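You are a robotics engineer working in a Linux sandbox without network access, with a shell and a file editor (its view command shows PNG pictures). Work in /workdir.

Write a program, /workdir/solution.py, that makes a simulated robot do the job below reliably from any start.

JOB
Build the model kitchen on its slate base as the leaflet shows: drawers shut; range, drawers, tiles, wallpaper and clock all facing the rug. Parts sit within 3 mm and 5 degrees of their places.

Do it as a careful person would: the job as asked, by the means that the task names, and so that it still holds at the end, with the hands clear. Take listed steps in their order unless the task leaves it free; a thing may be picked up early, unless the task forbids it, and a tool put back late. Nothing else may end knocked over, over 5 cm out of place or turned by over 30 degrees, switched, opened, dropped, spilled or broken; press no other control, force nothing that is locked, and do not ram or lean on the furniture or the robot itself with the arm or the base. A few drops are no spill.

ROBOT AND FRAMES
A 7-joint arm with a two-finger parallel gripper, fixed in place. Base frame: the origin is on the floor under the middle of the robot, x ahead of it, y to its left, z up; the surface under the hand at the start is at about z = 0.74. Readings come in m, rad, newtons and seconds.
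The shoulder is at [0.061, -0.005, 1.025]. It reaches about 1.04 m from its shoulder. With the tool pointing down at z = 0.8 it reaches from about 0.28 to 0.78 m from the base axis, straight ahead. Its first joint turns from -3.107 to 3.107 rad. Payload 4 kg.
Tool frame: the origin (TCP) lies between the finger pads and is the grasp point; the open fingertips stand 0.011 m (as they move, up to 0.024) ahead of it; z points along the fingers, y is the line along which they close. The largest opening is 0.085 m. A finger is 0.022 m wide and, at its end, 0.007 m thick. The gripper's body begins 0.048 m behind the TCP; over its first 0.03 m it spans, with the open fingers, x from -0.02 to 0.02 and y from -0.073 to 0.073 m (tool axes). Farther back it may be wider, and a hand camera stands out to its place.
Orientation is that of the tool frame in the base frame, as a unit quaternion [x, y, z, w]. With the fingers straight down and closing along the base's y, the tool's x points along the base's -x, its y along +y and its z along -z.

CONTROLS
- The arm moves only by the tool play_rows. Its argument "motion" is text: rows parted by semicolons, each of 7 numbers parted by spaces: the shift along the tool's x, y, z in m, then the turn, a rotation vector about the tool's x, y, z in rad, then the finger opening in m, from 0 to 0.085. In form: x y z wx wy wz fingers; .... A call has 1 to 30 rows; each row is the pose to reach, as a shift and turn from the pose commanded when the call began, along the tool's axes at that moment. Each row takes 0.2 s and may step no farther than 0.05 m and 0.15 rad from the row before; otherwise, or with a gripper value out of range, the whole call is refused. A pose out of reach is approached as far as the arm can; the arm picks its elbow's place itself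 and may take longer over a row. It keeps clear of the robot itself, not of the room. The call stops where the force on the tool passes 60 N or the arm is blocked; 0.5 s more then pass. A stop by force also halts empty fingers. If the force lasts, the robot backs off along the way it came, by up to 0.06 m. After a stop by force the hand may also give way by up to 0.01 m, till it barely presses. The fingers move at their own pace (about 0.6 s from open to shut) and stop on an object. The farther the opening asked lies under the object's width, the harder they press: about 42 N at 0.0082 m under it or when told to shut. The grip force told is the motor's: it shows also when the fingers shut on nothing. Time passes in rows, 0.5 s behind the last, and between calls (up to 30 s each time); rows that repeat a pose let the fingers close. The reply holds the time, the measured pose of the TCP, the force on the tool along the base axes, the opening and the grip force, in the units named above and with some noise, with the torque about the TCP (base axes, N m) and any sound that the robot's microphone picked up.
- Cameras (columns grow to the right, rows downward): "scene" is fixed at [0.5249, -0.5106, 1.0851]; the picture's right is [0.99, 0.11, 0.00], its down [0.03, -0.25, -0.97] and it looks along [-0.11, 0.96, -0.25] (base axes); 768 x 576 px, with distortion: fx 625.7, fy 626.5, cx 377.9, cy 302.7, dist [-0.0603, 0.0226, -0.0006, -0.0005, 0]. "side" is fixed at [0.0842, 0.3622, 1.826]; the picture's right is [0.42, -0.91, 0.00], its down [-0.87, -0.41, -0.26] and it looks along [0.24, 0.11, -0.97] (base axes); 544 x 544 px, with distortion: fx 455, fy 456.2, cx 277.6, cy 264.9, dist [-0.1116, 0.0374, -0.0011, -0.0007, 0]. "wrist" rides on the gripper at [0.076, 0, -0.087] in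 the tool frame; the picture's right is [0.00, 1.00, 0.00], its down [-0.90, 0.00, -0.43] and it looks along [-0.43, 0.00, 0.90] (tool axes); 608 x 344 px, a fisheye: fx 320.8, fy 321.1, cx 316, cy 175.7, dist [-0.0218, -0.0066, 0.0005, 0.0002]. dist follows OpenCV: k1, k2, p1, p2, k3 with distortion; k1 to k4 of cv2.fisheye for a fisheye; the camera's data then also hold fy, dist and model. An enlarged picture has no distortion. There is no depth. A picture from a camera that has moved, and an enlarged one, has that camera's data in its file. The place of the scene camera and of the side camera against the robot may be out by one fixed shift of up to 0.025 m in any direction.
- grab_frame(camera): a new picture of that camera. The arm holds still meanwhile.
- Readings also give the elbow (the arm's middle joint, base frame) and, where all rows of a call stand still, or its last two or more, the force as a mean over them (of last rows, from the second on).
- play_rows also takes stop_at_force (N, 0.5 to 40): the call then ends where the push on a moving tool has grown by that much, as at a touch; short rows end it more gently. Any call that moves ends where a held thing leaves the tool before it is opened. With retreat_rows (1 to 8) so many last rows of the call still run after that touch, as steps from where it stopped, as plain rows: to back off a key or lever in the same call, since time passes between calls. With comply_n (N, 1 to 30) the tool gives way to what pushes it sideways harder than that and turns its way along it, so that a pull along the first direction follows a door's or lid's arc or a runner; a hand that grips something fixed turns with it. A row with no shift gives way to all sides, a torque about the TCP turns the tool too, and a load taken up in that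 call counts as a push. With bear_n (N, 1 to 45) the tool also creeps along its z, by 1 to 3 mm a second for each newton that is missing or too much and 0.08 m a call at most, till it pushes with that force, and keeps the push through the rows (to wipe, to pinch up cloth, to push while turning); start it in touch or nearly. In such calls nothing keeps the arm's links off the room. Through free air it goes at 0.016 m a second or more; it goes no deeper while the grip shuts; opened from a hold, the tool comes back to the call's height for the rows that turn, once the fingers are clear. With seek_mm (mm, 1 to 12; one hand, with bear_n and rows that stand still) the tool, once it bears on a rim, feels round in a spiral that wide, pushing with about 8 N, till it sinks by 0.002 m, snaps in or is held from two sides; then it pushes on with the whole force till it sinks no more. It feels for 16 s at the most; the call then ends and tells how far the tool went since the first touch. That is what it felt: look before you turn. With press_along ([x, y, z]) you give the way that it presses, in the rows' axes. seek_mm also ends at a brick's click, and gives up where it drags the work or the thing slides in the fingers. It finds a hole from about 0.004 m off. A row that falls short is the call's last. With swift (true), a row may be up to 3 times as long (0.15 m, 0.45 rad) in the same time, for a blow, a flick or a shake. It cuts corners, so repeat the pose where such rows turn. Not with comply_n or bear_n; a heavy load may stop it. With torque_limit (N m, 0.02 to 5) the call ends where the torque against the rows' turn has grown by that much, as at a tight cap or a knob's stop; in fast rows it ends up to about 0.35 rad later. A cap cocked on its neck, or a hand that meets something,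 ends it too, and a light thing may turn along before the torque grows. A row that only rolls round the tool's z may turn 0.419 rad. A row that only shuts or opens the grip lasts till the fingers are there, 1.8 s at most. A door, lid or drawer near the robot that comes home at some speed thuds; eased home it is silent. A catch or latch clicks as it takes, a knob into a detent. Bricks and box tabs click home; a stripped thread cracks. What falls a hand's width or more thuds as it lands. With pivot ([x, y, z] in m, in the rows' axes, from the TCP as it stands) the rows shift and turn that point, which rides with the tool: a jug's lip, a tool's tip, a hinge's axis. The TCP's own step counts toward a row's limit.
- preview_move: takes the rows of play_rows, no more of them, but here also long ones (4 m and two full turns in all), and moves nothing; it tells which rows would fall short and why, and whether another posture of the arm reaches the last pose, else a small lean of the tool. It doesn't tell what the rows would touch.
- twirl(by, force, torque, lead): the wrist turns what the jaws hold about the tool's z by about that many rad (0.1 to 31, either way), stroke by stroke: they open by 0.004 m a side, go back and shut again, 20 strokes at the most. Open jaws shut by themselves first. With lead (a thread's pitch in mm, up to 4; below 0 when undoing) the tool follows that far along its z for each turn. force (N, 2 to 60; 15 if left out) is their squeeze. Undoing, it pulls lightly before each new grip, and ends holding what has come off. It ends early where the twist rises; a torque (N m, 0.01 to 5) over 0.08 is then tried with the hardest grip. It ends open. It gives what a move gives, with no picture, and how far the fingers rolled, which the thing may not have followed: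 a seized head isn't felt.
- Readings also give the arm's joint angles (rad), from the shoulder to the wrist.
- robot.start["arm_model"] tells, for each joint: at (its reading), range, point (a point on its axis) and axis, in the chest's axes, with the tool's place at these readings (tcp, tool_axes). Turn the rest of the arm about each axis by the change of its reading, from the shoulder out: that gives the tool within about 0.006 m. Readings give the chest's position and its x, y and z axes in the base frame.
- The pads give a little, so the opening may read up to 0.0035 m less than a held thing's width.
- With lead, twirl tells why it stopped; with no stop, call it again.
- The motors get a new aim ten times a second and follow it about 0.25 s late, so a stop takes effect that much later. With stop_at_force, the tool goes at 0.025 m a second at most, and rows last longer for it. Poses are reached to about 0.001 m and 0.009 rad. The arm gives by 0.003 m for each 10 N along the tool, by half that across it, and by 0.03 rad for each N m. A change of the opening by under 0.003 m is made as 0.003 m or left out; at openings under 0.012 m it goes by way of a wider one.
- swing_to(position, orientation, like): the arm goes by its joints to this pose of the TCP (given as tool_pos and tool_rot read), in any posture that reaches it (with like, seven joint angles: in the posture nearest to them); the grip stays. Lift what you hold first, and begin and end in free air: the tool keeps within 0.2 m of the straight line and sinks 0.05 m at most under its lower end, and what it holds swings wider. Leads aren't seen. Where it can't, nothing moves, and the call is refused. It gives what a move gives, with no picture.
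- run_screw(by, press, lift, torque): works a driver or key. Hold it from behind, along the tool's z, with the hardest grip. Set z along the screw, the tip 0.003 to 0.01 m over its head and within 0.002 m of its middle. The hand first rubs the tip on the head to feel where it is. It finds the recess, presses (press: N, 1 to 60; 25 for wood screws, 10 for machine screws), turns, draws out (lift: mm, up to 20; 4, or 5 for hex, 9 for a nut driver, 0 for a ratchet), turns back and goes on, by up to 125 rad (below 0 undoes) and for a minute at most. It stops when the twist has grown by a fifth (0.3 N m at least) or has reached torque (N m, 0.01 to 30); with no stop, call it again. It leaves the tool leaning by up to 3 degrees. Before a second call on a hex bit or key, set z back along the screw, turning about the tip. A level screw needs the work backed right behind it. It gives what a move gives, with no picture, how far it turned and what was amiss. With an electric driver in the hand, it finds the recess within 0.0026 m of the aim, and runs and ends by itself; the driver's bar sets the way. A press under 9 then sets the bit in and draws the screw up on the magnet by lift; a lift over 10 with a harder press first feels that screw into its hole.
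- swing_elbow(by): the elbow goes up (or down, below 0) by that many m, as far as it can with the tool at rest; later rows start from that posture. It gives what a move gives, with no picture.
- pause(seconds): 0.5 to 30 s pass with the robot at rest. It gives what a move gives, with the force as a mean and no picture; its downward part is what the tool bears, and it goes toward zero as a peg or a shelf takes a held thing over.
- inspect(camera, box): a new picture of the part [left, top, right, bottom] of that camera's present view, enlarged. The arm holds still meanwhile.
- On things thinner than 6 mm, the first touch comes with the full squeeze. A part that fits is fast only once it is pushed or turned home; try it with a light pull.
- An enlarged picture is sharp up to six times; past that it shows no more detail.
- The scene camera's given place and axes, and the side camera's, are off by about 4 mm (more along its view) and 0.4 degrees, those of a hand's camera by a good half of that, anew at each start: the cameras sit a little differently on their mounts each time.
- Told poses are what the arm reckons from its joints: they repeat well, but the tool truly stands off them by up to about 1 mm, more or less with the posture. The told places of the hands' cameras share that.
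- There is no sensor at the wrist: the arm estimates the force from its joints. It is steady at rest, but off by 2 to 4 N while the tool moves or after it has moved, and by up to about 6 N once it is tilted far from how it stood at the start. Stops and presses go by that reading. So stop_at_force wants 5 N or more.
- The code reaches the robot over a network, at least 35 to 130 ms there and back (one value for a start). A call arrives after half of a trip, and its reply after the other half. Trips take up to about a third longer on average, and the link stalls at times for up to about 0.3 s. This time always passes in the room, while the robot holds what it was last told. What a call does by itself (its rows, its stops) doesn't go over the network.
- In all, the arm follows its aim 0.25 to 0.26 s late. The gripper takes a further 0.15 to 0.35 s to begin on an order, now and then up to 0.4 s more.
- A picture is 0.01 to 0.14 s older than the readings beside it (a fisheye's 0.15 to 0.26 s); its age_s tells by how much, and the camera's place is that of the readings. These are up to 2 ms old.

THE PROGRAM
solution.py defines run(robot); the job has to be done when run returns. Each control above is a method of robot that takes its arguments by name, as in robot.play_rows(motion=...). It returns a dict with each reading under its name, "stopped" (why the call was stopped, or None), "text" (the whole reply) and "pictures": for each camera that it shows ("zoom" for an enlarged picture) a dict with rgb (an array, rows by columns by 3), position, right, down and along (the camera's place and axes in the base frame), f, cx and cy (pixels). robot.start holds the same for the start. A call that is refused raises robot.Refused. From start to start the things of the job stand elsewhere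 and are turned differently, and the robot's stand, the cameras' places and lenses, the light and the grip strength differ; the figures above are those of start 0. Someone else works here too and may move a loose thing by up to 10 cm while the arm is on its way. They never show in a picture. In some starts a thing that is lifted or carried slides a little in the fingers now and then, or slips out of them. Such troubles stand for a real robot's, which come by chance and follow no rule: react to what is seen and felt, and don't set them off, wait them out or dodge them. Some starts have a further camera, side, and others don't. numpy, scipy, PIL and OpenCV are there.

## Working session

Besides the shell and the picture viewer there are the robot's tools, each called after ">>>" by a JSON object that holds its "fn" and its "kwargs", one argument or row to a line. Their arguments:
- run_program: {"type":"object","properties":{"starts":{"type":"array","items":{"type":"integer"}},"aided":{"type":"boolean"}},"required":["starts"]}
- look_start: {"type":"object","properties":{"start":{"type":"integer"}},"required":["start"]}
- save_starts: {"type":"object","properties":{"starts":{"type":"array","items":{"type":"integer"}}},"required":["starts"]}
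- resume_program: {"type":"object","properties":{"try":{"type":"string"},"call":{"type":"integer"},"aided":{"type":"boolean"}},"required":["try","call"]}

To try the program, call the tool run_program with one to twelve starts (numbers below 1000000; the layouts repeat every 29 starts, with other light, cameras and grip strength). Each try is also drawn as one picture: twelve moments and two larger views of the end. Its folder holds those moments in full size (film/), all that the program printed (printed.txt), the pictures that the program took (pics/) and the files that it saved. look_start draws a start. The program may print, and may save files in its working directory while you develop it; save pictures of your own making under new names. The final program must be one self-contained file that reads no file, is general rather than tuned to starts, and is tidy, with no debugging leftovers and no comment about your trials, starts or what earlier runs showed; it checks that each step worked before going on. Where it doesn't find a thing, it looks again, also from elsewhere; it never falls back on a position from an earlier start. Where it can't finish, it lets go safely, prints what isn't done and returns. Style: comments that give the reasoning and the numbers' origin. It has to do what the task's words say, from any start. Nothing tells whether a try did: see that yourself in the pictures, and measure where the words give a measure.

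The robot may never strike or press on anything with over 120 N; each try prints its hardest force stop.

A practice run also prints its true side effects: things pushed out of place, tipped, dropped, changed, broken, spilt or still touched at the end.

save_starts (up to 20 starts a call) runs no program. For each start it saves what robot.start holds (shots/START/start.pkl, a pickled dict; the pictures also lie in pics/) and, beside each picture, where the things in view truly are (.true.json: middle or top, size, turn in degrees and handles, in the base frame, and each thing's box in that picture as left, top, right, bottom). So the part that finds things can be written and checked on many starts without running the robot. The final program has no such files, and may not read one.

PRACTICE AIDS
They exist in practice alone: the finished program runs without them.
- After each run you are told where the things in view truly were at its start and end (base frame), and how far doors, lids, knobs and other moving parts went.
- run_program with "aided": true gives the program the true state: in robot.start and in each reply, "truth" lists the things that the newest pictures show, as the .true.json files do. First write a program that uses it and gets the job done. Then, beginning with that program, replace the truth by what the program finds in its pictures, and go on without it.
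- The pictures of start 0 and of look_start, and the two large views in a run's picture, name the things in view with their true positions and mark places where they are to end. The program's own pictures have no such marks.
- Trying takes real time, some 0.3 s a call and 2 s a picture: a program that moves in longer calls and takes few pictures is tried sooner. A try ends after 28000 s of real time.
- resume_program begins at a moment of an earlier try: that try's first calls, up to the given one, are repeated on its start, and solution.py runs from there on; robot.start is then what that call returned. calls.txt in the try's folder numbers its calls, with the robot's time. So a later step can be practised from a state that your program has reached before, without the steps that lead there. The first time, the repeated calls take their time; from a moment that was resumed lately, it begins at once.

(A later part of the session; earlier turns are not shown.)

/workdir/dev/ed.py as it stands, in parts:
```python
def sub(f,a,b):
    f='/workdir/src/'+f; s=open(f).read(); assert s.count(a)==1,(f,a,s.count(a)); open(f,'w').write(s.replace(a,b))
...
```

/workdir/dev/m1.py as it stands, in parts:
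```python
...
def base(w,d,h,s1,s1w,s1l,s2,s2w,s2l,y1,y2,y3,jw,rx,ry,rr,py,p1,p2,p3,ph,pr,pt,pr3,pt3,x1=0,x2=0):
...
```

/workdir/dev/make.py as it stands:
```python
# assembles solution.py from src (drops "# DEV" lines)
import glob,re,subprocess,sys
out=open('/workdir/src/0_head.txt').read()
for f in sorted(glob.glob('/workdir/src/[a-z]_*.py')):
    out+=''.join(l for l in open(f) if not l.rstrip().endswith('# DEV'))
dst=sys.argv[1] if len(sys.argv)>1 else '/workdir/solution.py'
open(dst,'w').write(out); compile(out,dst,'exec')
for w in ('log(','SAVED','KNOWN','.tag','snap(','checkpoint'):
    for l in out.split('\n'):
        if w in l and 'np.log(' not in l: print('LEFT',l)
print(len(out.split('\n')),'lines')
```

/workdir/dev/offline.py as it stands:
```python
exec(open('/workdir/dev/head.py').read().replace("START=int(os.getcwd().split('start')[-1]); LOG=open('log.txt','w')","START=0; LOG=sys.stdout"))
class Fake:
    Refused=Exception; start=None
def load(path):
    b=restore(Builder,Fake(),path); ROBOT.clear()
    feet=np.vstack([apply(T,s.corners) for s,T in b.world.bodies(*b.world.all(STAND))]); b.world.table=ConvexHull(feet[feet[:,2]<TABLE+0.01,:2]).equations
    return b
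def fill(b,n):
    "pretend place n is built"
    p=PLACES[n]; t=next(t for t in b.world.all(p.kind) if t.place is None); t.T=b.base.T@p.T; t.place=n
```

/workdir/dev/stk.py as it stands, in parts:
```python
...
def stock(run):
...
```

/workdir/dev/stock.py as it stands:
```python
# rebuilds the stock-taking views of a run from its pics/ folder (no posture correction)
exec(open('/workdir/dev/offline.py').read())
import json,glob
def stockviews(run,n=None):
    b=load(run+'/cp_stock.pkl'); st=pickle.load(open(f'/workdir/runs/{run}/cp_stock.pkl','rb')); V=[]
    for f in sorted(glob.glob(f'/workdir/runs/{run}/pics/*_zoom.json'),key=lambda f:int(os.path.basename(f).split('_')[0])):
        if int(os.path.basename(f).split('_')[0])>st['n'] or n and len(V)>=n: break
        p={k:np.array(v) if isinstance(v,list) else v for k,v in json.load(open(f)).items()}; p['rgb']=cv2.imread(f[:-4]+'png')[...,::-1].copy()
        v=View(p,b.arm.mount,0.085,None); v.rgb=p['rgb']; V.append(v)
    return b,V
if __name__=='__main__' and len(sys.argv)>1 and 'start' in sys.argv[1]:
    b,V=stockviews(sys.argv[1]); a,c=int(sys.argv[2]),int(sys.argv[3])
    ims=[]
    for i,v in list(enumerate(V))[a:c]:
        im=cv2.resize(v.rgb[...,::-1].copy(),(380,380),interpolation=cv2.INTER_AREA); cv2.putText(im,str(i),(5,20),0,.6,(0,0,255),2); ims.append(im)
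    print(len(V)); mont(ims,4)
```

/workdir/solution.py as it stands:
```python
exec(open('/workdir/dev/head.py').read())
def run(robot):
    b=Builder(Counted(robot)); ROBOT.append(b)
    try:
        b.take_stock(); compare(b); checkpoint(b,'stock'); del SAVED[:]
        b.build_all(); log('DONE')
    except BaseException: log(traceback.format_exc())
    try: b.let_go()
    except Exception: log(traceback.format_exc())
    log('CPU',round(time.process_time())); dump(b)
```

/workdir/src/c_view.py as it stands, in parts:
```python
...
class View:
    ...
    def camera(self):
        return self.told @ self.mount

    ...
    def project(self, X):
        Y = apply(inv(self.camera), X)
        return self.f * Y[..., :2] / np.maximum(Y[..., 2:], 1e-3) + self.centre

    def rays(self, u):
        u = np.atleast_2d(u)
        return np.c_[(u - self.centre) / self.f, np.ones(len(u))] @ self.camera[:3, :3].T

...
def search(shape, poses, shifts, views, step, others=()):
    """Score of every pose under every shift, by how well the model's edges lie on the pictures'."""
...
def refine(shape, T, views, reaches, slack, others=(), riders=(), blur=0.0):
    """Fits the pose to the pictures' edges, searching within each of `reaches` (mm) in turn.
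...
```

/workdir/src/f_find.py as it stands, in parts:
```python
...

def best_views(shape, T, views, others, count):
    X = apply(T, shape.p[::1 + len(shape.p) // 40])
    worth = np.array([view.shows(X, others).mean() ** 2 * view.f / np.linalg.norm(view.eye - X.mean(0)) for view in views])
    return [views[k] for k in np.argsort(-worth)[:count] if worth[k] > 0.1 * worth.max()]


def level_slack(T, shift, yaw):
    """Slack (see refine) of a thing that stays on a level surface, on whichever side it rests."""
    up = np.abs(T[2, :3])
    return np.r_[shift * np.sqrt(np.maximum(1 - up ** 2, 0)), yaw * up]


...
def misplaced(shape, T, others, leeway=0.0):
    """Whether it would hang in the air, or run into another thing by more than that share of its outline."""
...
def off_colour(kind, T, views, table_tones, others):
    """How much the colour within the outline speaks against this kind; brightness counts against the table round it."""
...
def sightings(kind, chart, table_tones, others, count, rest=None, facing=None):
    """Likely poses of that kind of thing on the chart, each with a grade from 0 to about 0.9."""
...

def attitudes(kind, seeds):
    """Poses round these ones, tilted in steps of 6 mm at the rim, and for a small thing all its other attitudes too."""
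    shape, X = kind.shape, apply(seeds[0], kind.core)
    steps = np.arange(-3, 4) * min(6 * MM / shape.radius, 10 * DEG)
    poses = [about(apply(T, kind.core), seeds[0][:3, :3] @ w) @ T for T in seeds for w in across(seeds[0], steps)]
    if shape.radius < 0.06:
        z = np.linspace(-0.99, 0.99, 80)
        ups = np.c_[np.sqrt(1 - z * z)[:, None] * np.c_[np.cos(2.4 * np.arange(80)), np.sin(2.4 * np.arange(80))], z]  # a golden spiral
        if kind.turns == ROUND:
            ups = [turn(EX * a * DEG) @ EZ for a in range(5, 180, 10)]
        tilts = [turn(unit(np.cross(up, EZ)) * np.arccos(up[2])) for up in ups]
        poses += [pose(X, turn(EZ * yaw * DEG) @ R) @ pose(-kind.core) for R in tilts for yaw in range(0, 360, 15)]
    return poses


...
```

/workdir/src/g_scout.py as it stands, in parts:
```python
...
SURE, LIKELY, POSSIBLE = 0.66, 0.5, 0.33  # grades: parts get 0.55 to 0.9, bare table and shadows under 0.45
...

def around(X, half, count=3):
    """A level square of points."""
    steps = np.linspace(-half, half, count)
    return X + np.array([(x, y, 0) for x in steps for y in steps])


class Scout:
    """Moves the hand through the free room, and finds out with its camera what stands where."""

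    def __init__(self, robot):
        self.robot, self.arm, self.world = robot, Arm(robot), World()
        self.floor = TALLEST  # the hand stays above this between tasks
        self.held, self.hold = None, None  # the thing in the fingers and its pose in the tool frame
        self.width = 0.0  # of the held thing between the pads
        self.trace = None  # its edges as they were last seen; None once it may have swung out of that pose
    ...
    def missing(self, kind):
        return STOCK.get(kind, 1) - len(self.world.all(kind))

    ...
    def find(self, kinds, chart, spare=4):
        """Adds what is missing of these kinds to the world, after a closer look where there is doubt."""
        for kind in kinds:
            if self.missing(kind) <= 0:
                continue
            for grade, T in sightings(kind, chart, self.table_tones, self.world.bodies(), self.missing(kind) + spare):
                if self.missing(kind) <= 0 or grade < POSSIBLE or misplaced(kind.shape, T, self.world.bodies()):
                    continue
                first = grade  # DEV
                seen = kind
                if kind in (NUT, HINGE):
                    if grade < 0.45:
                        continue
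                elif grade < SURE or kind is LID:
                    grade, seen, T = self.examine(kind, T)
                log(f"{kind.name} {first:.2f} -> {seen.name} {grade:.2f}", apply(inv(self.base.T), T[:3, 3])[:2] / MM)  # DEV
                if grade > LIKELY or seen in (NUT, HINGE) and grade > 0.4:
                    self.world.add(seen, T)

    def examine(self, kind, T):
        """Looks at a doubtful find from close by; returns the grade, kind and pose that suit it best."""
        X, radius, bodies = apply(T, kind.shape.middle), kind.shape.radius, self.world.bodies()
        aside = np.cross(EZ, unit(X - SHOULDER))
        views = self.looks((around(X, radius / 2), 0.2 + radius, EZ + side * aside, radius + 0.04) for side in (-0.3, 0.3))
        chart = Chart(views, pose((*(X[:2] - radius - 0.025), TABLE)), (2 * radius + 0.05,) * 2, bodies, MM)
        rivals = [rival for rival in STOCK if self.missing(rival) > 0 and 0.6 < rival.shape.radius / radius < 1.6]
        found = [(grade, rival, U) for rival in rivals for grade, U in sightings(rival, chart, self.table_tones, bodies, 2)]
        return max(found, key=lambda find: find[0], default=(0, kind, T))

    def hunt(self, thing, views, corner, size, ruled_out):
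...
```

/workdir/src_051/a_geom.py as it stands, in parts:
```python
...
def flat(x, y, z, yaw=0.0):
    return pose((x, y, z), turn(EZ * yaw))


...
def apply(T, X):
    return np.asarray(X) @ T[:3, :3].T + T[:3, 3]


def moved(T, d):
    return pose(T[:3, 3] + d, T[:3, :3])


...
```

```bash
cd /workdir; sed -n '719,800p' runs/056_start107/log.txt | grep -n -i "clock\|TROUB" | cut -c1-130 | head -20; grep -n "clock" runs/056_start127/log.txt | cut -c1-130 | head; python3 dev/vv.py f 056_107:367 056_107:368 2>&1 | tail -2; cat dev/vv.py; sed -n '/^class View/,/^class Chart/p' src/c_view.py
```

```text
1:[2923] clock 0.41 -> clock 0.61 [ 173.68 -156.86]
5:[2947]   fit#367 clock 0.36 309 [ 0.14 -0.43 -0.  ] 2.0 
6:[2947]   fit#367 clock 0.37 311 [-0.32  0.98 -0.  ] 2.2 
9:[2947] TROUBLE the clock has been moved
17:[3014] clock 0.39 -> clock 0.20 [ -25.3  -230.32]
23:[3048] clock 0.36 -> clock 0.36 [ 294.77 -164.35]
35:[3163] hunt#376 clock 0.58 -> 0.59 [ 186.12 -162.79   -4.53] up [0. 0. 1.]
37:[3195] hunt#382 clock 0.50 -> 0.27 [128.67  17.22  21.35] up [0.12 0.14 0.98]
43:[3309] hunt#385 clock 0.44 -> 0.49 [ 24.23 -83.09  -3.04] up [-0.99 -0.05 -0.14]
45:[3322] hunt#391 clock 0.42 -> 0.24 [126.63 -24.12  18.89] up [ 0.31 -0.07  0.95]
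54:[3397] hunt#394 clock 0.42 -> 0.30 [ 159.93 -346.77   -8.48] up [-0.99 -0.    0.16]
55:[3397] === 18 clock
58:[3434]   fit#398 clock 0.62 335 [-0.31  0.27 -0.  ] 1.3 
59:[3434]   fit#398 clock 0.67 321 [-0.27  0.26 -0.  ] 1.6 
62:[3434] plan clock 0.29 [ 0.    2.78 36.79] [ 0.   -0.17 -0.98] 0.0482 0.0402
63:[3443]   fit#399 clock 0.83 152 [ 0.12 -0.18 -0.  ] -0.5 
64:[3443]   fit#399 clock 0.83 152 [ 0.12 -0.18 -0.  ] -0.5 
65:[3445]   fit#400 clock 0.84 170 [ 0.25  0.08 -0.  ] 0.0 
66:[3445]   fit#400 clock 0.82 322 [ 0.1   0.05 -0.  ] -0.2 
67:[3448]   fit#401 clock 0.92 174 [-0.1   0.08 -0.  ] -0.3 
56:[542] clock 0.45 -> clock 0.47 [339.   197.61]
57:[550] clock 0.40 -> clock 0.37 [455.66 251.38]
58:[561] clock 0.39 -> clock 0.49 [ 178.91 -179.2 ]
59:[569] clock 0.39 -> clock 0.51 [ 154.88 -179.8 ]
239:[1072]   fit#83 clock 0.56 325 [0.32 0.49 0.  ] 2.7 
277:[1146]   fit#101 clock 0.52 429 [ 0.72  0.46 -0.  ] -0.9 
# usage: vv.py run:idx run:idx ...  plain montage over runs
exec(open('/workdir/dev/lib.py').read())
K={k.name:k for k in list(globals().values()) if isinstance(k,Kind)}
ims=[]; C={}; A=[a for a in sys.argv[1:] if ':' in a]; n=len(A)
for a in A:
    r,i=a.split(':'); r=r.replace('_','_start'); L=C[r]=C.get(r) or loadlog(r); l=L['pics'][int(i)]
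    v=viewof(L,int(i)); items={n:(K[n].shape,T) for n,T in l.get('fits',[])} if 'f' in sys.argv else {}
    im=draw(v,list(items.values()),crop=False,size=700 if n<=4 else 480 if n<=9 else 360,dot=12); cv2.putText(im,f"{a} {l['tag']}",(5,20),0,.6,(0,0,255),2); ims.append(im)
mont(ims,2 if n<=4 else 3 if n<=9 else 4)
class View:
    """An enlarged (hence undistorted) picture of the wrist camera."""

    def __init__(self, picture, mount, opening, twists):
        self.told = pose(picture["position"], np.array([picture[k] for k in ("right", "down", "along")]).T)
        self.told[:3, :3] = turn(turn_of(self.told))
        self.mount, self.opening, self.twists, self.tool = mount, opening, twists, self.told @ inv(CAMERA)
        self.blockers = [(hand_shape(round(opening / MM))[1], self.tool)]
        self.f, self.centre = picture["f"], np.array([picture["cx"], picture["cy"]])
        self.picture = {**picture, "rgb": None}  # DEV
        self.size = np.array(picture["rgb"].shape[1::-1])
        # Logarithms make an edge's strength independent of the light; the two colour
        # differences count double as shadows hardly show in them.
        r, g, b = cv2.split(np.log(cv2.GaussianBlur(picture["rgb"].astype(np.float32), (0, 0), 0.7) + 12))
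        self.packed = np.rint(cv2.merge([(r + g + b) / 3, 1.5 * (r - g), 1.0 * (g - b)]) / TONE_STEP).astype(np.int16)

    def correct(self, D):
        """Notes that the hand truly stood that far off."""
        self.told, self.tool[:] = D @ self.told, D @ self.tool

    @property
    def camera(self):
        return self.told @ self.mount

    @property
    def eye(self):
        return self.camera[:3, 3]

    def project(self, X):
        Y = apply(inv(self.camera), X)
        return self.f * Y[..., :2] / np.maximum(Y[..., 2:], 1e-3) + self.centre

    def rays(self, u):
        u = np.atleast_2d(u)
        return np.c_[(u - self.centre) / self.f, np.ones(len(u))] @ self.camera[:3, :3].T

    def tones(self, u):
        return sample(self.packed, u) * TONE_STEP

    @functools.lru_cache(8)
    def field(self, blur):
        """Edge directions of the picture, smoothed over about `blur` pixels."""
        return edge_field(self.packed * TONE_STEP, blur)

    def uncovered(self, others=()):
        """A picture that is white wherever neither the hand nor one of the other things shows."""
        mask = np.zeros(self.size[::-1], np.uint8)
        mask[3:-3, 3:-3] = 255
        for shape, T in (*self.blockers, *others):
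            for solid in shape.solids:
                u = np.clip(self.project(apply(T, solid)), -1e5, 1e5).astype(np.int32)
                cv2.fillConvexPoly(mask, cv2.convexHull(u), 0)
        return cv2.erode(mask, np.ones((7, 7)))

    def shows(self, X, others=(), border=4):
        """Which points lie in the picture with none of the other things in front."""
        u = self.project(X)
        ok = ((u > border) & (u < self.size - border)).all(1)
        for shape, T in self.before(X[ok], others) if ok.any() else ():
            back = inv(T)
            ok[ok] = ~shape.hides(apply(back, X[ok]), apply(back, self.eye), 0.3 * MM)
        return ok

    def before(self, X, others):
        """Those of the hand and the other things that come near the lines of sight to the points."""
        bodies, middle, eye = [*self.blockers, *others], X.mean(0), self.eye
        centres = np.array([apply(T, shape.middle) for shape, T in bodies]).reshape(-1, 3)
        s = np.clip((centres - eye) @ (middle - eye) / np.sum((middle - eye) ** 2), 0, 1)
        off = np.linalg.norm(eye + s[:, None] * (middle - eye) - centres, axis=1) - np.linalg.norm(X - middle, axis=1).max()
        return [body for body, d in zip(bodies, off) if d < body[0].radius]

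    def outline(self, shape, T, others=()):
        """Indices of the shape's edge points that should show as edges."""
        eye = apply(inv(T), self.eye)
        sight = unit(eye - shape.p)
        a, b = np.sum(shape.n1 * sight, 1), np.sum(shape.n2 * sight, 1)
        i = np.flatnonzero(shape.sharp & (((a > 0) != (b > 0)) | (shape.crease & (np.minimum(a, b) > shape.grazing))))
        i = i[self.shows(apply(T, shape.p[i]), others)]
        return i[~shape.hides(shape.p[i], eye)]

    def match(self, shape, T, reach, others=()):
        """Searches the picture within `reach` (m) across each model edge.

        Returns per edge point: its index, its place, the direction in which a shift of it shows,
        the offset (m) of the picture's edge along that, a weight, and its length in the picture (m).
        """
        i = self.outline(shape, T, others)
        if not len(i):
            return i, np.zeros((0, 3)), np.zeros((0, 3)), np.zeros(0), np.zeros(0), np.zeros(0)
        X, span = apply(T, shape.p[i]), shape.span[i] @ T[:3, :3].T
        normal = np.cross(span, unit(X - self.eye))
        length, normal = np.linalg.norm(normal, axis=1), unit(normal)
        u = self.project(X)
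        along = self.project(X + span / 2) - self.project(X - span / 2)
        across = unit(along[:, ::-1] * [1, -1])
        scale = np.sum((self.project(X + MM * normal) - u) * across, 1) / MM
        across, scale = across * np.sign(scale)[:, None], np.maximum(np.abs(scale), 1)
        n = int(np.clip(reach * np.median(scale), 2, 60)) + 2
        steps = np.arange(-n - 0.5, n + 1)
        line = u[:, None] + steps[:, None] * across[:, None]
        tones = sum(self.tones(line + s * along[:, None]) for s in (-0.4, -0.2, 0, 0.2, 0.4)) / 5
        # Where sunlight leaves the picture blank, an edge that does not show says little against the thing.
        length *= 1 - 0.8 * burnt(tones).min(1)
        slope = np.diff(tones, axis=1)
        strength = np.linalg.norm(slope, axis=2)
        side = np.sign(np.sum((shape.bright[i] @ T[:3, :3].T) * normal, 1))
        strength[side[:, None] * slope[..., 0] < 0] *= 0.1
        mid, offsets = strength[:, 1:-1], np.arange(-n + 1, n)
        peaks = (mid >= strength[:, :-2]) & (mid > strength[:, 2:])
        clarity = mid ** 2 / (mid ** 2 + EDGE_CONTRAST ** 2)
        k = np.argmax(peaks * clarity * mid ** 0.3 * np.exp(-(offsets / n) ** 2), 1)
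        rows = np.arange(len(i))
        left, top, right = (strength[rows, k + d] for d in range(3))
        shift = offsets[k] + 0.5 * (left - right) / np.minimum(left - 2 * top + right, -1e-9)
        found = peaks[rows, k]
        return i, X, normal, np.where(found, shift, n) / scale, found * clarity[rows, k] ** 2, length


EDGE_CONTRAST = 0.015  # step in log tone per pixel at which an edge stands out from the grain
BLUR = 2.3  # pixels by which edges that lie close together shift each other in a soft picture
LAYER = 4 * MM  # between a chart's layers; half of it shifts an edge by 1 mm in a slanting view


def sample(image, u):
    return cv2.remap(image, u.astype(np.float32).reshape(len(u), -1, 2), None, cv2.INTER_LINEAR, borderMode=cv2.BORDER_REPLICATE)


def burnt(tones):
    """How far tones are burnt out: the cameras' white lies at grey levels of 240 to 255, and the table in the shade under 150."""
    return np.clip((np.exp(tones[..., 0]) - 12 - 222) / 15, 0, 1)


def tukey(residual, limit):
    return np.clip(1 - (residual / limit) ** 2, 0, 1) ** 2


def edge_field(tones, blur, floor=1.0):
    """Cosine and sine of twice the angle of the edge normal, fading to 0 where nothing stands out.

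    Doubling the angle makes it the same for dark-on-light and light-on-dark.
    """
    smooth = cv2.GaussianBlur(tones, (0, 0), blur / 2)
    gx, gy = (cv2.Sobel(smooth, -1, *d, scale=1 / 8) for d in ((1, 0), (0, 1)))
    xx, yy, xy = (cv2.transform(v, np.ones((1, 3))) for v in (gx * gx, gy * gy, gx * gy))
    energy = xx + yy + (floor * EDGE_CONTRAST / np.sqrt(blur)) ** 2
    return cv2.GaussianBlur(cv2.merge([(xx - yy) / energy, 2 * xy / energy]), (0, 0), blur * 0.6)


def spaced(half, step):
    n = int(np.ceil(half / step))
    return np.linspace(-half, half, 2 * n + 1)


def search(shape, poses, shifts, views, step, others=()):
    """Score of every pose under every shift, by how well the model's edges lie on the pictures'."""
    scores = np.zeros((len(poses), len(shifts)))
    for k, T in enumerate(poses):
        total = 0
        for view in views:
            i = view.outline(shape, T, others)
            i = i[::1 + len(i) // 160]
            if len(i) < 3:
                continue
            X, span = apply(T, shape.p[i]), shape.span[i] @ T[:3, :3].T
            along = view.project(X + span / 2) - view.project(X - span / 2)
            length, (dx, dy) = np.linalg.norm(along, axis=1), unit(along).T
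            octave = round(np.log2(0.8 * step * view.f / np.linalg.norm(T[:3, 3] - view.eye)))
            seen = sample(view.field(2.0 ** np.clip(octave, 0, 3)), view.project(X[:, None] + shifts))
            scores[k] += (length * (dy * dy - dx * dx)) @ seen[..., 0] - (length * 2 * dx * dy) @ seen[..., 1]
            total += length.sum()
        scores[k] /= max(total, 1e-9)
    return scores


class Fit(NamedTuple):
    T: np.ndarray
    share: float  # of the model's edges that were found in the pictures
    length: float  # of the model's edges

    @property
    def evidence(self):
        """Edges found, less what chance would give; unlike the share it grows with the detail explained."""
        return self.length * (self.share - 0.4)


def refine(shape, T, views, reaches, slack, others=(), riders=(), blur=0.0):
    """Fits the pose to the pictures' edges, searching within each of `reaches` (mm) in turn.

    `slack` gives how far the pose may be expected to lie from T: three shifts and three turns in
    T's own axes, 0 for those that are known. `riders` are further shapes, with their poses in T's frame.
    An edge counts as found within the reach, or within `blur` pixels if that is more.
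    """
    start, slack = T, np.maximum(slack, 1e-7)
    for reach in np.multiply(reaches, MM):
        parts = [(shape, T)] + [(rider, T @ D) for rider, D in riders]
        found = [view.match(*part, reach, [*others, *parts[:k], *parts[k + 1:]]) for k, part in enumerate(parts) for view in views]
        if sum(len(f[0]) for f in found) < 6:
            return Fit(T, 0.0, 0.0)
        X, normal, offset, weight, length = (np.concatenate([f[k] for f in found]) for k in range(1, 6))
        J = np.c_[normal @ T[:3, :3], np.cross(X - T[:3, 3], normal) @ T[:3, :3]]
        gone = np.r_[apply(inv(start), T[:3, 3]), turn_of(inv(start) @ T)]
        x = np.zeros(6)
        for limit in np.linspace(1.3, 0.6, 5) * reach:
            # Every 10 mm of edge counts as one measurement that is good to a quarter of the reach.
            w = weight * tukey(offset - J @ x, limit) * length / (10 * MM) / (reach / 4) ** 2
            x = np.linalg.solve(J.T @ (J * w[:, None]) + np.diag(slack ** -2), J.T @ (w * offset) - gone / slack ** 2)
        T = T @ pose(x[:3], turn(x[3:]))
        pixel = np.concatenate([np.linalg.norm(f[1] - view.eye, axis=1) / view.f for f, view in zip(found, itertools.cycle(views))])
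        share = np.sum(length * np.sqrt(weight) * tukey(offset - J @ x, np.maximum(reach, blur * pixel))) / length.sum()
    return Fit(T, share, length.sum())


class Chart:
```

View /workdir/view/a.png

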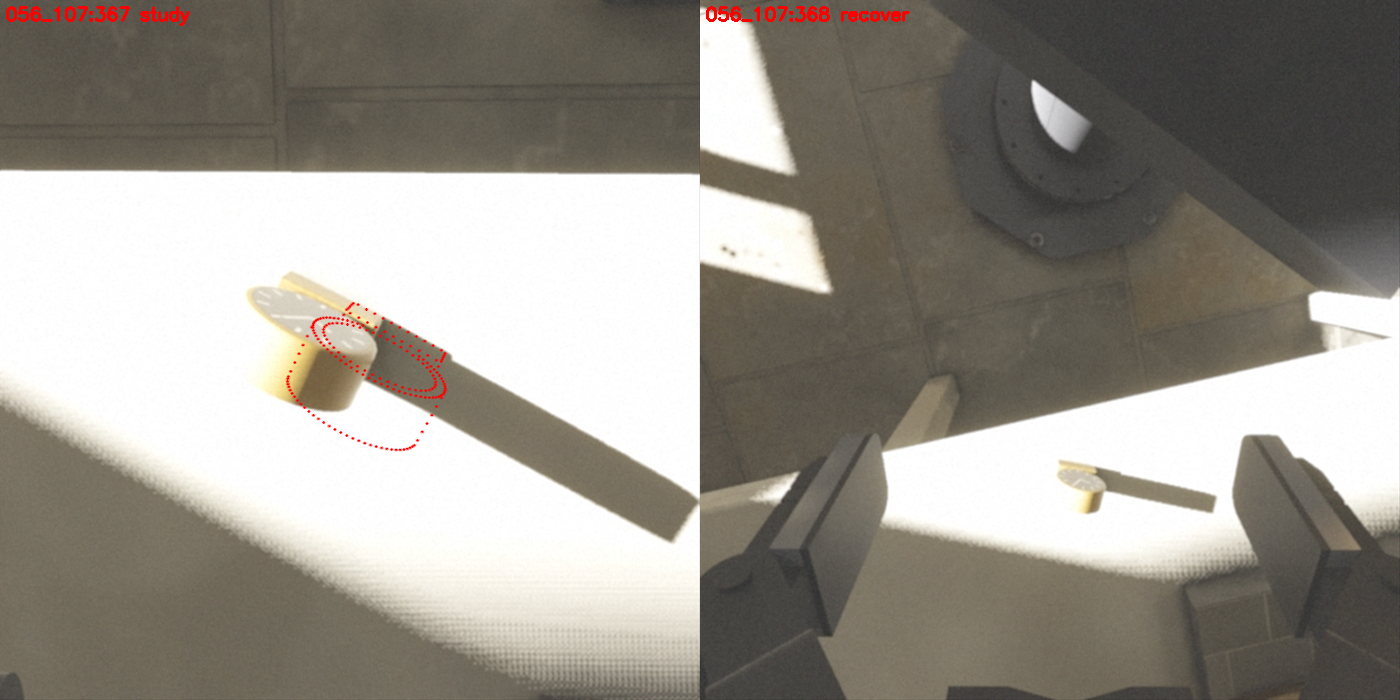

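```bash
cd /workdir; cat > dev/ck2.py <<'E'
__name__='x'
exec(open('/workdir/dev/stock.py').read())
import re,time
K={k.name:k for k in STOCK}
def nearby(kind,X,views,table_tones,others):
    shape=kind.shape
    poses=[flat(*X[:2],TABLE,yaw)@flat(*-shape.middle[:2],0)@kind.upright for yaw in np.arange(0,2*np.pi/max(kind.turns,1)*(kind.turns!=ROUND)+1e-6,min(15*DEG,4*MM/shape.radius))]
    shifts=around(np.zeros(3),0.02,21)
    scores=search(shape,poses,shifts,views,2*MM,others)
    out=[]
    for k in np.argsort(-scores.max(1))[:6]:
        T=moved(poses[k],shifts[scores[k].argmax()])
        if misplaced(shape,T,others): continue
        f=refine(shape,T,views,(3,2,1.5,1.2),level_slack(T,3*MM,0.15*(kind.turns!=ROUND)),others)
        off=off_colour(kind,f.T,views,table_tones,others)
        out.append(((scores[k].max()+f.share)/2-off,scores[k].max(),f.share,off,f.T))
    return max(out,key=lambda e:e[0],default=(0,0,0,0,poses[0]))
for run in sys.argv[1:]:
    b,V=stockviews(run); txt=open(f'/workdir/runs/{run}/log.txt').read().split('=== 0')[0]
    for a,g0,s,g,x,y in re.findall(r'\] ([a-z ]+) (0\.\d+) -> ([a-z ]+) (0\.\d+) \[ *([-\d.]+) +([-\d.]+)',txt):
        if g0==g or s in('nut','hinge'): continue
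        X=apply(b.base.T,(float(x)*MM,float(y)*MM,-BASE_HEIGHT+0.012))
        near=[v for v in V[28:] if np.linalg.norm(v.project(X)-v.size/2)<90 and np.linalg.norm(v.eye-X)<0.36 and v.f>800][-2:]
        if len(near)<2: continue
        here=[t for t in b.world.things if t.kind in STOCK and np.linalg.norm((t.centre-X)[:2])<0.02]
        bodies=b.world.bodies(*here,*b.world.all(LEAFLET)); t0=time.time()
        r=nearby(K[s],X,near,b.table_tones,bodies)
        print(run[9:],s[:5],g,'T' if here and here[0].kind is K[s] else '-','new %.2f (%.2f %.2f %.2f)'%r[:4],np.round(apply(inv(b.base.T),r[4][:3,3])[:2]/MM-[float(x),float(y)]),x,y,flush=True)
E
(python3 dev/ck2.py 056_start107 056_start127 056_start131 056_start145 > /tmp/r1.txt 2>&1 &) ; python3 dev/ck2.py 051_start59 051_start60 051_start62 056_start121 056_start124 > /tmp/r2.txt 2>&1; sleep 20; cat /tmp/r1.txt /tmp/r2.txt | sort -k2,2 -k3,3 | cut -c1-90
```

```text
131 clock 0.43 - new 0.46 (0.51 0.49 0.03) [17. -0.] -106.94 -204.49
131 clock 0.46 T new 0.64 (0.55 0.77 0.02) [ -2. -13.] 386.49 90.79
107 clock 0.47 - new 0.44 (0.48 0.54 0.07) [-0. -2.] -135.57 -90.45
107 clock 0.48 - new 0.44 (0.41 0.54 0.03) [12. -2.] -135.66 -90.48
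131 clock 0.48 T new 0.64 (0.55 0.77 0.02) [ -3. -13.] 387.32 90.56
127 clock 0.49 - new 0.55 (0.55 0.64 0.05) [18. -0.] 178.91 -179.2
131 clock 0.49 T new 0.65 (0.57 0.77 0.02) [ -3. -13.] 387.51 90.52
107 clock 0.50 - new 0.43 (0.40 0.53 0.03) [ 3. -2.] -125.37 -90.57
127 clock 0.51 T new 0.47 (0.45 0.58 0.05) [-1.  0.] 154.88 -179.8
131 clock 0.53 T new 0.65 (0.57 0.77 0.02) [ -2. -13.] 386.8 90.83
59 clock 0.54 T new 0.53 (0.44 0.68 0.03) [1. 1.] 377.55 138.91
121 drawe 0.69 T new 0.56 (0.58 0.64 0.05) [0. 3.] 371.64 -24.86
124 drawe 0.69 T new 0.69 (0.63 0.81 0.02) [-2. -4.] 299.74 56.81
107 drawe 0.73 T new 0.68 (0.63 0.80 0.04) [-1.  0.] 103.4 -129.7
124 drawe 0.75 T new 0.66 (0.64 0.67 0.00) [-3. -1.] 212.22 -17.04
107 drawe 0.82 T new 0.73 (0.61 0.84 0.00) [-0.  1.] 318.33 -137.71
107 hotpl 0.65 T new 0.42 (0.50 0.46 0.06) [-17.   8.] -221.61 -132.81
127 hotpl 0.78 T new 0.73 (0.67 0.79 0.00) [1. 0.] -377.16 3.7
124 hotpl 0.81 T new 0.77 (0.68 0.86 0.00) [ 0. -1.] -344.28 -28.87
107 hotpl 0.82 T new 0.73 (0.65 0.81 0.00) [-0. -1.] -332.77 255.9
127 hotpl 0.82 T new 0.76 (0.68 0.84 0.00) [0. 0.] -179.14 64.34
59 hotpl 0.82 T new 0.72 (0.60 0.84 0.00) [-0.  1.] -369.37 70.74
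59 hotpl 0.83 T new 0.75 (0.65 0.85 0.00) [-1.  1.] -431.18 -66.36
124 plant 0.55 T new 0.66 (0.59 0.78 0.03) [-0. -1.] 284.71 -19.3
59 plant 0.65 T new 0.74 (0.63 0.87 0.01) [1. 1.] 267.62 103.79
107 plant 0.66 T new 0.78 (0.73 0.90 0.03) [-0.  1.] 283.8 -43.91
127 plant 0.71 T new 0.83 (0.80 0.93 0.03) [ 0. -0.] 277.9 -25.13
124 vase 0.75 T new 0.71 (0.68 0.75 0.00) [-1. -1.] 384.11 -139.38
107 vase 0.77 T new 0.74 (0.71 0.77 0.00) [-0.  1.] 388.51 -51.61
62 vase 0.78 T new 0.78 (0.73 0.83 0.00) [-0. -1.] 307.63 -114.88
145 workt 0.76 T new 0.68 (0.58 0.82 0.03) [ 0. -1.] -275.32 -89.68
124 workt 0.87 T new 0.81 (0.78 0.84 0.00) [ 0. -1.] -221.74 -108.27
```

```bash
cd /workdir; rm -rf src_056; cp -r src src_056; python3 - <<'E'
exec(open('/workdir/dev/ed.py').read())
sub('f_find.py','''def attitudes(kind, seeds):''','''def standing_near(kind, X, views, table_tones, others):
    """Sightings within 2 cm of X by the whole outline, as the top of a small thing is easily confused with its shadow."""
    shape, spins, shifts = kind.shape, kind.turns != ROUND, around(np.zeros(3), 0.02, 21)
    yaws = np.arange(0, 2 * np.pi / kind.turns, min(15 * DEG, 4 * MM / shape.radius)) if spins else [0]
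    poses = [flat(*X[:2], TABLE, yaw) @ flat(*-shape.middle[:2], 0) @ kind.upright for yaw in yaws]
    scores, found = search(shape, poses, shifts, views, 2 * MM, others), []
    for k in np.argsort(-scores.max(1))[:6]:
        T = moved(poses[k], shifts[scores[k].argmax()])
        if not misplaced(shape, T, others):
            T, share, _ = refine(shape, T, views, (3, 2, 1.5, 1.2), level_slack(T, 3 * MM, 0.15 * spins), others)
            found.append(((scores[k].max() + share) / 2 - off_colour(kind, T, views, table_tones, others), T))
    return found


def attitudes(kind, seeds):''')
sub('g_scout.py','''def around(X, half, count=3):
    """A level square of points."""
    steps = np.linspace(-half, half, count)
    return X + np.array([(x, y, 0) for x in steps for y in steps])


class Scout''','class Scout')
sub('f_find.py','''def best_views(''','''def around(X, half, count=3):
    """A level square of points."""
    steps = np.linspace(-half, half, count)
    return X + np.array([(x, y, 0) for x in steps for y in steps])


def best_views(''')
sub('g_scout.py','''        found = [(grade, rival, U) for rival in rivals for grade, U in sightings(rival, chart, self.table_tones, bodies, 2)]
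''','''        found = [(grade, rival, U) for rival in rivals for grade, U
                 in sightings(rival, chart, self.table_tones, bodies, 2) + standing_near(rival, X, views, self.table_tones, bodies)]
''')
sub('g_scout.py','''            if self.missing(kind) <= 0:
                continue
            for grade, T in sightings(''','''            if self.missing(kind) <= 0:
                continue
            unsure = []
            for grade, T in sightings(''')
sub('g_scout.py','''                if grade > LIKELY or seen in (NUT, HINGE) and grade > 0.4:
                    self.world.add(seen, T)
''','''                if grade > (0.4 if seen in (NUT, HINGE) else (LIKELY + SURE) / 2):
                    self.world.add(seen, T)
                elif grade > LIKELY:  # the speckled rim of a patch of sun can get that much too, so better finds come first
                    unsure.append((grade, seen, T))
            for _, seen, T in sorted(unsure, key=lambda find: -find[0]):
                if self.missing(seen) > 0 and not misplaced(seen.shape, T, self.world.bodies()):
                    self.world.add(seen, T)
''')
E
cat > dev/ck3.py <<'E'
# examine() on stored views: old and new verdicts
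__name__='x'
exec(open('/workdir/dev/stock.py').read())
import re,time
K={k.name:k for k in STOCK}
for run in sys.argv[1:]:
    b,V=stockviews(run); txt=open(f'/workdir/runs/{run}/log.txt').read().split('=== 0')[0]; all_=list(b.world.things)
    for a,g0,s,g,x,y in re.findall(r'\] ([a-z ]+) (0\.\d+) -> ([a-z ]+) (0\.\d+) \[ *([-\d.]+) +([-\d.]+)',txt):
        if g0==g: continue
        X=apply(b.base.T,(float(x)*MM,float(y)*MM,-BASE_HEIGHT+0.012))
        near=[v for v in V[28:] if np.linalg.norm(v.project(X)-v.size/2)<90 and np.linalg.norm(v.eye-X)<0.36 and v.f>800][-2:]
        if len(near)<2: continue
        b.world.things=[t for t in all_ if t.kind not in STOCK or t.kind in (RANGE,CARCASS,MANTEL)and np.linalg.norm((t.centre-X)[:2])>0.02]
        b.looks=lambda w:near; t0=time.time()
        G,k,T=b.examine(K[a],flat(*X[:2],TABLE)@K[a].upright)
        print(run[9:],a[:5],'old',s[:5],g,'new',k.name[:5],round(G,2),np.round(apply(inv(b.base.T),T[:3,3])[:2]/MM-[float(x),float(y)]),x,y,round(time.time()-t0,1),flush=True)
E
(python3 dev/ck3.py 056_start107 056_start131 056_start145 > /tmp/r1.txt 2>&1 &) ; python3 dev/ck3.py 051_start59 051_start60 051_start62 056_start121 056_start124 056_start163 > /tmp/r2.txt 2>&1; sleep 15; cat /tmp/r1.txt /tmp/r2.txt | cut -c1-90
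```

```text
107 drawe old drawe 0.82 new drawe 0.8 [-0.  1.] 318.33 -137.71 2.2
107 drawe old drawe 0.73 new drawe 0.72 [-1.  0.] 103.4 -129.7 2.6
107 vase old vase 0.77 new vase 0.77 [-0.  1.] 388.51 -51.61 0.9
107 plant old plant 0.66 new plant 0.78 [-0.  1.] 283.8 -43.91 0.9
107 clock old clock 0.47 new clock 0.49 [-0. -0.] -135.57 -90.45 2.1
107 hotpl old hotpl 0.82 new hotpl 0.77 [-0. -1.] -332.77 255.9 0.9
107 hotpl old nut 0.74 new nut 0.78 [-0. -1.] -540.4 -70.05 1.1
107 hotpl old nut 0.73 new nut 0.74 [-0. -1.] -478.85 -10.15 1.1
107 hotpl old nut 0.76 new nut 0.78 [-0. -1.] -540.52 -10.21 1.1
107 hotpl old hotpl 0.65 new hotpl 0.64 [-1. -0.] -221.61 -132.81 1.1
107 clock old clock 0.48 new clock 0.5 [-0. -0.] -135.66 -90.48 2.0
107 clock old clock 0.50 new clock 0.5 [-10.  -0.] -125.37 -90.57 1.8
131 clock old clock 0.46 new vase 0.72 [-44.  -9.] 386.49 90.79 2.3
131 hotpl old clock 0.48 new vase 0.71 [-44.  -9.] 387.32 90.56 1.1
131 workt old clock 0.43 new clock 0.46 [17. -0.] -106.94 -204.49 3.5
131 clock old clock 0.49 new vase 0.72 [-45.  -9.] 387.51 90.52 2.1
131 hotpl old clock 0.53 new vase 0.71 [-44.  -9.] 386.8 90.83 1.0
145 workt old workt 0.76 new workt 0.76 [ 0. -1.] -275.32 -89.68 2.2
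59 plant old plant 0.65 new plant 0.74 [1. 1.] 267.62 103.79 1.1
59 clock old clock 0.54 new clock 0.53 [1. 1.] 377.55 138.91 1.9
59 hotpl old hotpl 0.83 new hotpl 0.81 [-1.  1.] -431.18 -66.36 1.1
59 hotpl old hotpl 0.82 new hotpl 0.78 [-0.  1.] -369.37 70.74 0.9
62 vase old vase 0.78 new vase 0.79 [-0. -1.] 307.63 -114.88 0.9
121 drawe old drawe 0.69 new drawe 0.7 [1. 0.] 371.64 -24.86 2.2
124 drawe old drawe 0.69 new drawe 0.69 [-2. -4.] 299.74 56.81 2.4
124 drawe old drawe 0.75 new drawe 0.76 [-0. -1.] 212.22 -17.04 2.4
124 workt old workt 0.87 new workt 0.86 [ 0. -1.] -221.74 -108.27 2.3
124 vase old vase 0.75 new vase 0.76 [-1. -1.] 384.11 -139.38 0.9
124 plant old nut 0.73 new nut 0.73 [ 0. -1.] -540.47 -10.59 1.1
124 plant old nut 0.73 new nut 0.74 [ 0. -1.] -540.29 -70.79 1.0
124 plant old nut 0.63 new nut 0.63 [ 0. -0.] -478.59 -10.83 1.1
124 hotpl old hotpl 0.81 new hotpl 0.81 [ 0. -1.] -344.28 -28.87 1.0
124 plant old plant 0.55 new plant 0.66 [-0. -1.] 284.71 -19.3 1.0
163 drawe old drawe 0.76 new drawe 0.73 [-1.  1.] 211.28 156.58 2.4
163 vase old vase 0.74 new vase 0.73 [-0.  1.] 290.74 54.94 0.9
163 plant old nut 0.70 new nut 0.71 [-1. -0.] -477.8 -70.22 1.0
163 plant old nut 0.77 new nut 0.77 [-1. -0.] -539.8 -70.17 1.1
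163 plant old nut 0.77 new nut 0.77 [-1. -0.] -540.01 -10.13 1.1
163 plant old nut 0.66 new nut 0.58 [-63.  -0.] -478.03 -10.32 1.1
163 clock old clock 0.68 new clock 0.69 [-0.  0.] 394.14 86.31 1.8
163 hotpl old hotpl 0.80 new hotpl 0.78 [-1. -0.] -344.3 63.78 1.0
163 hotpl old hotpl 0.75 new hotpl 0.73 [-1. -0.] -242.71 -165.32 1.0
```

```bash
cd /workdir; python3 dev/make.py /tmp/final.py; wc /tmp/final.py; python3 -m pyflakes /tmp/final.py 2>&1 | head; python3 - <<'E'
import re,ast
s=open('/tmp/final.py').read(); t=ast.parse(s)
names=[n.name for n in ast.walk(t) if isinstance(n,(ast.FunctionDef,ast.ClassDef))]+[x.id for n in t.body if isinstance(n,ast.Assign) for tt in n.targets for x in ast.walk(tt) if isinstance(x,ast.Name)]
print('unused',[n for n in names if len(re.findall(r'\b'+n+r'\b',s))<2 and not n.startswith('__')])
import builtins
defined=set(dir(builtins))|{n.id for n in ast.walk(t) if isinstance(n,ast.Name) and isinstance(n.ctx,ast.Store)}|set(names)|{a.arg for n in ast.walk(t) if isinstance(n,ast.arguments) for a in n.args+n.kwonlyargs+[x for x in (n.vararg,n.kwarg) if x]}|{(a.asname or a.name) for n in ast.walk(t) if isinstance(n,(ast.Import,ast.ImportFrom)) for a in n.names}|{n.name for n in ast.walk(t) if isinstance(n,ast.ExceptHandler)}
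print('undefined',{n.id for n in ast.walk(t) if isinstance(n,ast.Name)}-defined)
for f in ast.walk(t):
    if isinstance(f,ast.FunctionDef):
        st={n.id for n in ast.walk(f) if isinstance(n,ast.Name) and isinstance(n.ctx,ast.Store)}; ld={n.id for n in ast.walk(f) if isinstance(n,ast.Name) and isinstance(n.ctx,ast.Load)}
        u=[x for x in st-ld if x!='_']+[a.arg for a in f.args.args if a.arg not in ld and a.arg!='self']
        if u: print(f.name,u)
print(max(map(len,s.split('\n'))))
E
grep -n -i -E "\b(trial|tried|run [0-9]|start [0-9]|earlier|debug|dev|truth|open\(|pickle|\.tag)\b" /tmp/final.py; sed -n 1,30p /tmp/final.py; tail -20 /tmp/final.py
```

```text
2991 lines
  2990  22177 165659 /tmp/final.py
python3.13: No module named pyflakes
unused ['rays']
undefined set()
cap ['plan']
159
"""Builds the model kitchen on its slate base, in the order of its leaflet.

All seeing is done with the wrist camera: shapes of the parts are fitted to the edges in enlarged
pictures. The base's printed pattern calibrates that camera to about 0.3 mm, which the pegs and
slots need. Each part is measured before it is taken, in the fingers, and after it is set in; one
that has been moved, or has slipped out, is searched for and taken anew. At the end the whole
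model is measured again.
"""
import collections
import contextlib
import copy
import functools
import itertools
from typing import NamedTuple

import cv2
import numpy as np
from scipy import fft
from scipy.optimize import least_squares
from scipy.spatial import ConvexHull, cKDTree
from scipy.spatial.transform import Rotation

MM = 0.001
DEG = np.pi / 180
EX, EY, EZ = np.eye(3)


# ---------------------------------------------------------------- poses (4 x 4 matrices)

def unit(v):
                failures[number] += troubled or number is None
                self.lost += [trouble] * isinstance(trouble, Lost)
                troubled = True
                if failures[number] > TRIES:
                    raise


def run(robot):
    builder = Builder(robot)
    try:
        builder.take_stock()
        builder.build_all()
        print("The kitchen is built, and all its parts were measured in their places.")
    except Exception as trouble:  # whatever it is, the hand still has to let go
        undone = [place.kind.name for number, place in enumerate(PLACES) if not builder.part_at(number)]
        print(f"Not finished: {trouble}. Not built in: {', '.join(undone) or 'nothing, but the last check failed'}.")
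    try:
        builder.let_go()
    except (Trouble, robot.Refused) as trouble:
        print(f"The hand could not be taken clear: {trouble}.")
```

```bash
cd /workdir; for f in a_geom b_arm i_hand j_build k_panel; do grep -v "# DEV" src/$f.py | grep -o -E '(#.*$|""".*$)' | grep -v '^# ---' | grep -v '^"""$' ; done | cut -c1-165
```

```text
"""A turn about that point."""
"""Distance and angle between two poses."""
"""Corners of a convex round body with the given (radius, height) profile."""
"""A rigid thing as a union of convex solids, with points spaced along all its edges.
# rad; the near edge of a face seen at a flatter angle merges with its far edge
# An edge that lies flush against another solid of the same thing does not show.
"""A copy in which each edge point counts that many times in a fit."""
"""Lower bound of the distance from the points to the shape; negative inside."""
"""Which of the points have this shape between them and the eye."""
"""The gap between shape a at pose A and shape b at pose B, or `limit` if it is wider."""
# Link lengths as robot.start["arm_model"] gives them: upper arm, forearm, wrist to TCP.
# of the wrist; leaves the elbow bent by 20 degrees, clear of the stretched posture
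# rad; beyond this turn of the first joint the elbow has to dodge the mast on the robot's stand
# fingers straight down, camera towards +x
# in the tool frame
"""Joint angles for a tool pose with the elbow at its highest; None where the arm cannot go."""
# Joint 6 ends at 2.04 and joint 7 at 3.05. The shoulder would flip over near q2 = 0, and the wrist
# where the hand does not bend down from the forearm.
"""How far the fingertips stand ahead of the TCP: they swing on links 57 mm long."""
"""A (y, z) outline drawn out from -x to x."""
"""Fingers, linkage, body, camera and last arm link at that opening, as measured in pictures."""
"""How small errors in the joints' readings move the hand."""
"""The robot's calls in terms of tool poses in the base frame."""
# where the wrist camera truly sits, against its told place
# of the camera's told place against the tool's; up to 1 mm
# of the joints' readings; 0.2 degrees at the wrist put the camera's aim 1.5 mm off
"""For each joint as it stands, the shift and the turn that it gives the hand per radian."""
"""Takes in a reply. All poses are kept as they truly are, which differs from the readings with the posture."""
"""Goes through the poses in straight lines; tells whether it got to the end.
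# 16 rows keep a call's turn under 2 rad, where rotation vectors still step evenly.
"""Where points show in the fisheye picture."""
"""An enlarged picture of what lies within `half` (m) of the point X, or of the middle."""
# the picture is 0.2 s old, and the arm takes a while over its last millimetre
# Poses are counted as the camera's places are, so that what is seen can be aimed at.
"""A tool pose as bearing, radius, height, lean (two numbers) and roll, seen from the shoulder."""
# under a part's width; gives the hardest grip
# N; the estimate of the force wanders by 4 N while the arm moves
# the hand's shape is drawn about that much too large
# by which the arm is sprung: about 3.5 N
"""A thing is not where it was thought to be."""
"""A copy of the shape with just those edges that this picture shows, exactly where it shows them.
"""Slack (see refine) of a held thing, which can only slide and turn between the pads."""
"""Takes things, carries them and sets them down, checking each step with the wrist camera."""
# shapes, with their poses, that nothing may be put aside into
# the poses by which the hand came in among the things
"""Measures a thing whose height is known."""
"""A fit that is poor may have caught on the wrong side of thin walls, so it is then begun again from all round."""
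"""A panel stands in a slot, where it can lean."""
# degrees, by the play of the slots
"""The share of the thing's front and back marks that show as they should at that pose."""
"""Measures a loose thing and its neighbours from two sides, which also tells its front from its back."""
"""A straight move in among the things, noted so that it can be undone."""
"""Brings the open fingers round the thing, looking at it again from each step on the way."""
# it still stands on the table, which fixes its height and tilt; the pads have centred it
# A drawer whose back is still in a carcass would lift that too.
# A heavy part turns flat against the pads only as it is brought upright. Until then it is taken to be as planned.
"""The best fit in the tool frame, after sliding by about one of `slides` (mm) and turning either way."""
"""Notices whether the held thing has slid in the fingers, and by how much."""
"""Moves the held thing to that pose, counting from where it is measured to be."""
# the arm would leave out such a turn
"""A part that has slid in the fingers can call for a pose of the hand that was not planned for."""
"""Steers to that pose with the last half degree put right too, by turning farther off and back."""
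"""How far the held thing is from that pose."""
"""Lowers the held thing to T, `depth` under the rim of its socket; if it stands on that, it hops to the next offset.
"""Lifts the open hand off the thing; returns views of it from on the way."""
"""Takes the hand away, and measures how the thing has come to rest."""
"""Lowers the hand from that pose until it, or what it holds, touches the table, and lets go."""
"""Places on the table with room for the thing, the roomiest and handiest first; its front faces the robot."""
# the hand works round the base
"""Drags a thing that leaves the fingers no room into the open, by pressing their shut tips on its top."""
"""Sets the held thing down on the table: the right way up if that can be done, else as it hangs in the fingers."""
# in the base's frame
# the number of the place that it rests on; None for the base
# how far pegs or a slot take it in
# the job allows 3 mm and 5 degrees; the rest is for the error of measuring
# the holes are 0.5 mm wider than the pegs on each side
# between a drawer's sides and the shelf above
# a peg's point finds a hole 1.3 mm off
# the fingertips lead; at under 11 degrees the knuckles would
# they push at two points
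"""Puts parts on their pegs and drawers into their carcasses."""
"""Where the part is to go: with what it rests on, but using the pegs' play so that errors do not add up."""
"""Notes a new pose of a thing, and of all that is built on it."""
"""Measures the base together with the parts that show from above and sit firmly on it."""
# The camera has to be over the drawer's back, or else the drawer hides the carcass from it.
# the hand lets go of it half way in
"""A move to a free spot that leaves the thing as nearly upright as can be, and handy for the next move."""
"""The pads' corners would be on the table before a vase that they have stood up."""
"""Moves a loose part to a better spot; tells whether there was a way to."""
"""Brings the held part to these shifts from its seat, measuring from each where its support is."""
# one view does not tell how it leans
# The range's dark top hardly shows against the slate, so there the model is measured as a whole.
# it goes down between the worktops with 2 mm to spare, so it is lined up above them
# A round part can creep up the pads until their tips touch down first; it then drops the rest of the way.
# A carcass tips too easily for the arm to feel it, so the camera watches it after each short step.
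"""The tool's pose on a drawer for pushing it shut: leaning, with the pads' upper corners on the middle of its front."""
# Leaning brings the wrist towards the shoulder, and at 0.25 m from it the elbow is at its stop.
# The last 6 mm go by position: the base would slide at 6 N, before a stop could take effect.
# The camera is 76 mm off the pads. Gripped this near to its end, a panel shows it that end down to the foot.
# a slot is 0.6 mm wider than its panel
# by which the rounded corner of a panel seems to stand back
# by which the fingers open wider than a panel
# the same at first, so that a panel that rocks after a finger is stopped before it tips
"""The tool's pose on a panel's top edge, near the end on that side, and the gap that the panel fills.
"""The depth at which the back pad overlaps the panel by NIP."""
"""Finds a panel's end in a picture that looks down along it. C is about the pose of its top corner, x outward.
"""Pixels of edge along the lines from a to b, less what chance gives."""
"""The held part has met a rim."""
"""Draws the panels from their rack and sets them into the base."""
# whether the held panel still has its foot in the rack
# the tool's pose on the held panel before any sliding
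"""Measures the rack and a panel in it, which may lean either way in its slot."""
"""The point of the held panel in the middle of what the pads cover."""
"""Finds the held panel's pose in the fingers; tells whether it has turned between the pads.
# its foot is still in the rack, and it is seen aslant with its pattern beside the edges
# It seems thicker or thinner where it has slid.
"""Presses the held panel onto what it stands on at that pose, which tells how deep in the fingers it is.
"""Brings the open fingers round the racked panel, along their own direction, and looks again on the way."""
"""Lifts the held panel out of its slot. It would wedge there, and take the rack along, if it leant by over 2 degrees."""
"""Gets a panel into a deep grip that fingers parallel to it cannot get to in the rack.
"""Leaning over the slot's front rim, that far into the slot, or `short` of as far as it then goes."""
# at less the tile panel would slip back down
# The nip is a hinge, and the fingers come parallel to the panel as that leans.
# The end nearer to the robot first; the deeper the grip, the more it can slide before the panel is lost.
"""How the rack moves when that end of it is pulled forward: friction holds a point 40 mm beyond its middle."""
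"""A way to swing the rack: with the fingers round an end of the wall, low down, where that juts out of it."""
"""The pose of a long part whose corner is `depth` into the slot and `along` it, and whose other end is 6 mm higher."""
"""Measures a long part in its slot; either end of it may be up to the slot's depth too high."""
# Its long level edges fit as well at other heights if it leans, but it cannot be lower than the slot's floor.
# within the error of measuring: nothing would hold it there
"""Views of a long part from the front left and the front right."""
"""Sets a long part in, one corner first and `along` short of the slot's end.
# It may have turned in the fingers with one end up on the rim, which shows only from the side.
"""Stands the held panel on the base at that pose, which tells how deep it is in the fingers, and lifts it again.
# If it turns again, or little is left of the grip, it stands between the loose fingers while they take a new one.
"""Sets a panel into the base. The picture shows its corner and the slot side by side."""
# on the strip of the base behind the slot
"""Sets the mantel on the tile panel. It hides that from above, so the panel is measured from in front."""
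# The groove finds the panel's top from 0.5 mm off, and the arm lands no better than that.
```

```bash
cd /workdir; python3 - <<'E'
exec(open('/workdir/dev/ed.py').read())
sub('c_view.py','''    def rays(self, u):
        u = np.atleast_2d(u)
        return np.c_[(u - self.centre) / self.f, np.ones(len(u))] @ self.camera[:3, :3].T

''','')
E
grep -l "rays(" dev/*.py | head; python3 dev/make.py; python3 -c "
import runpy,time; t=time.time(); g=runpy.run_path('solution.py'); print(len(g['PLACES']), time.time()-t)"; cp solution.py dev/final_057.py; df -h /workdir | tail -1; free -g | head -2
```

```text
dev/lf.py
dev/m4.py
dev/p4.py
2987 lines
20 0.7284142971038818
/dev/vda        252G   30G   52G  37% /
               total        used        free      shared  buff/cache   available
Mem:               3           0           2           0           0           3
```

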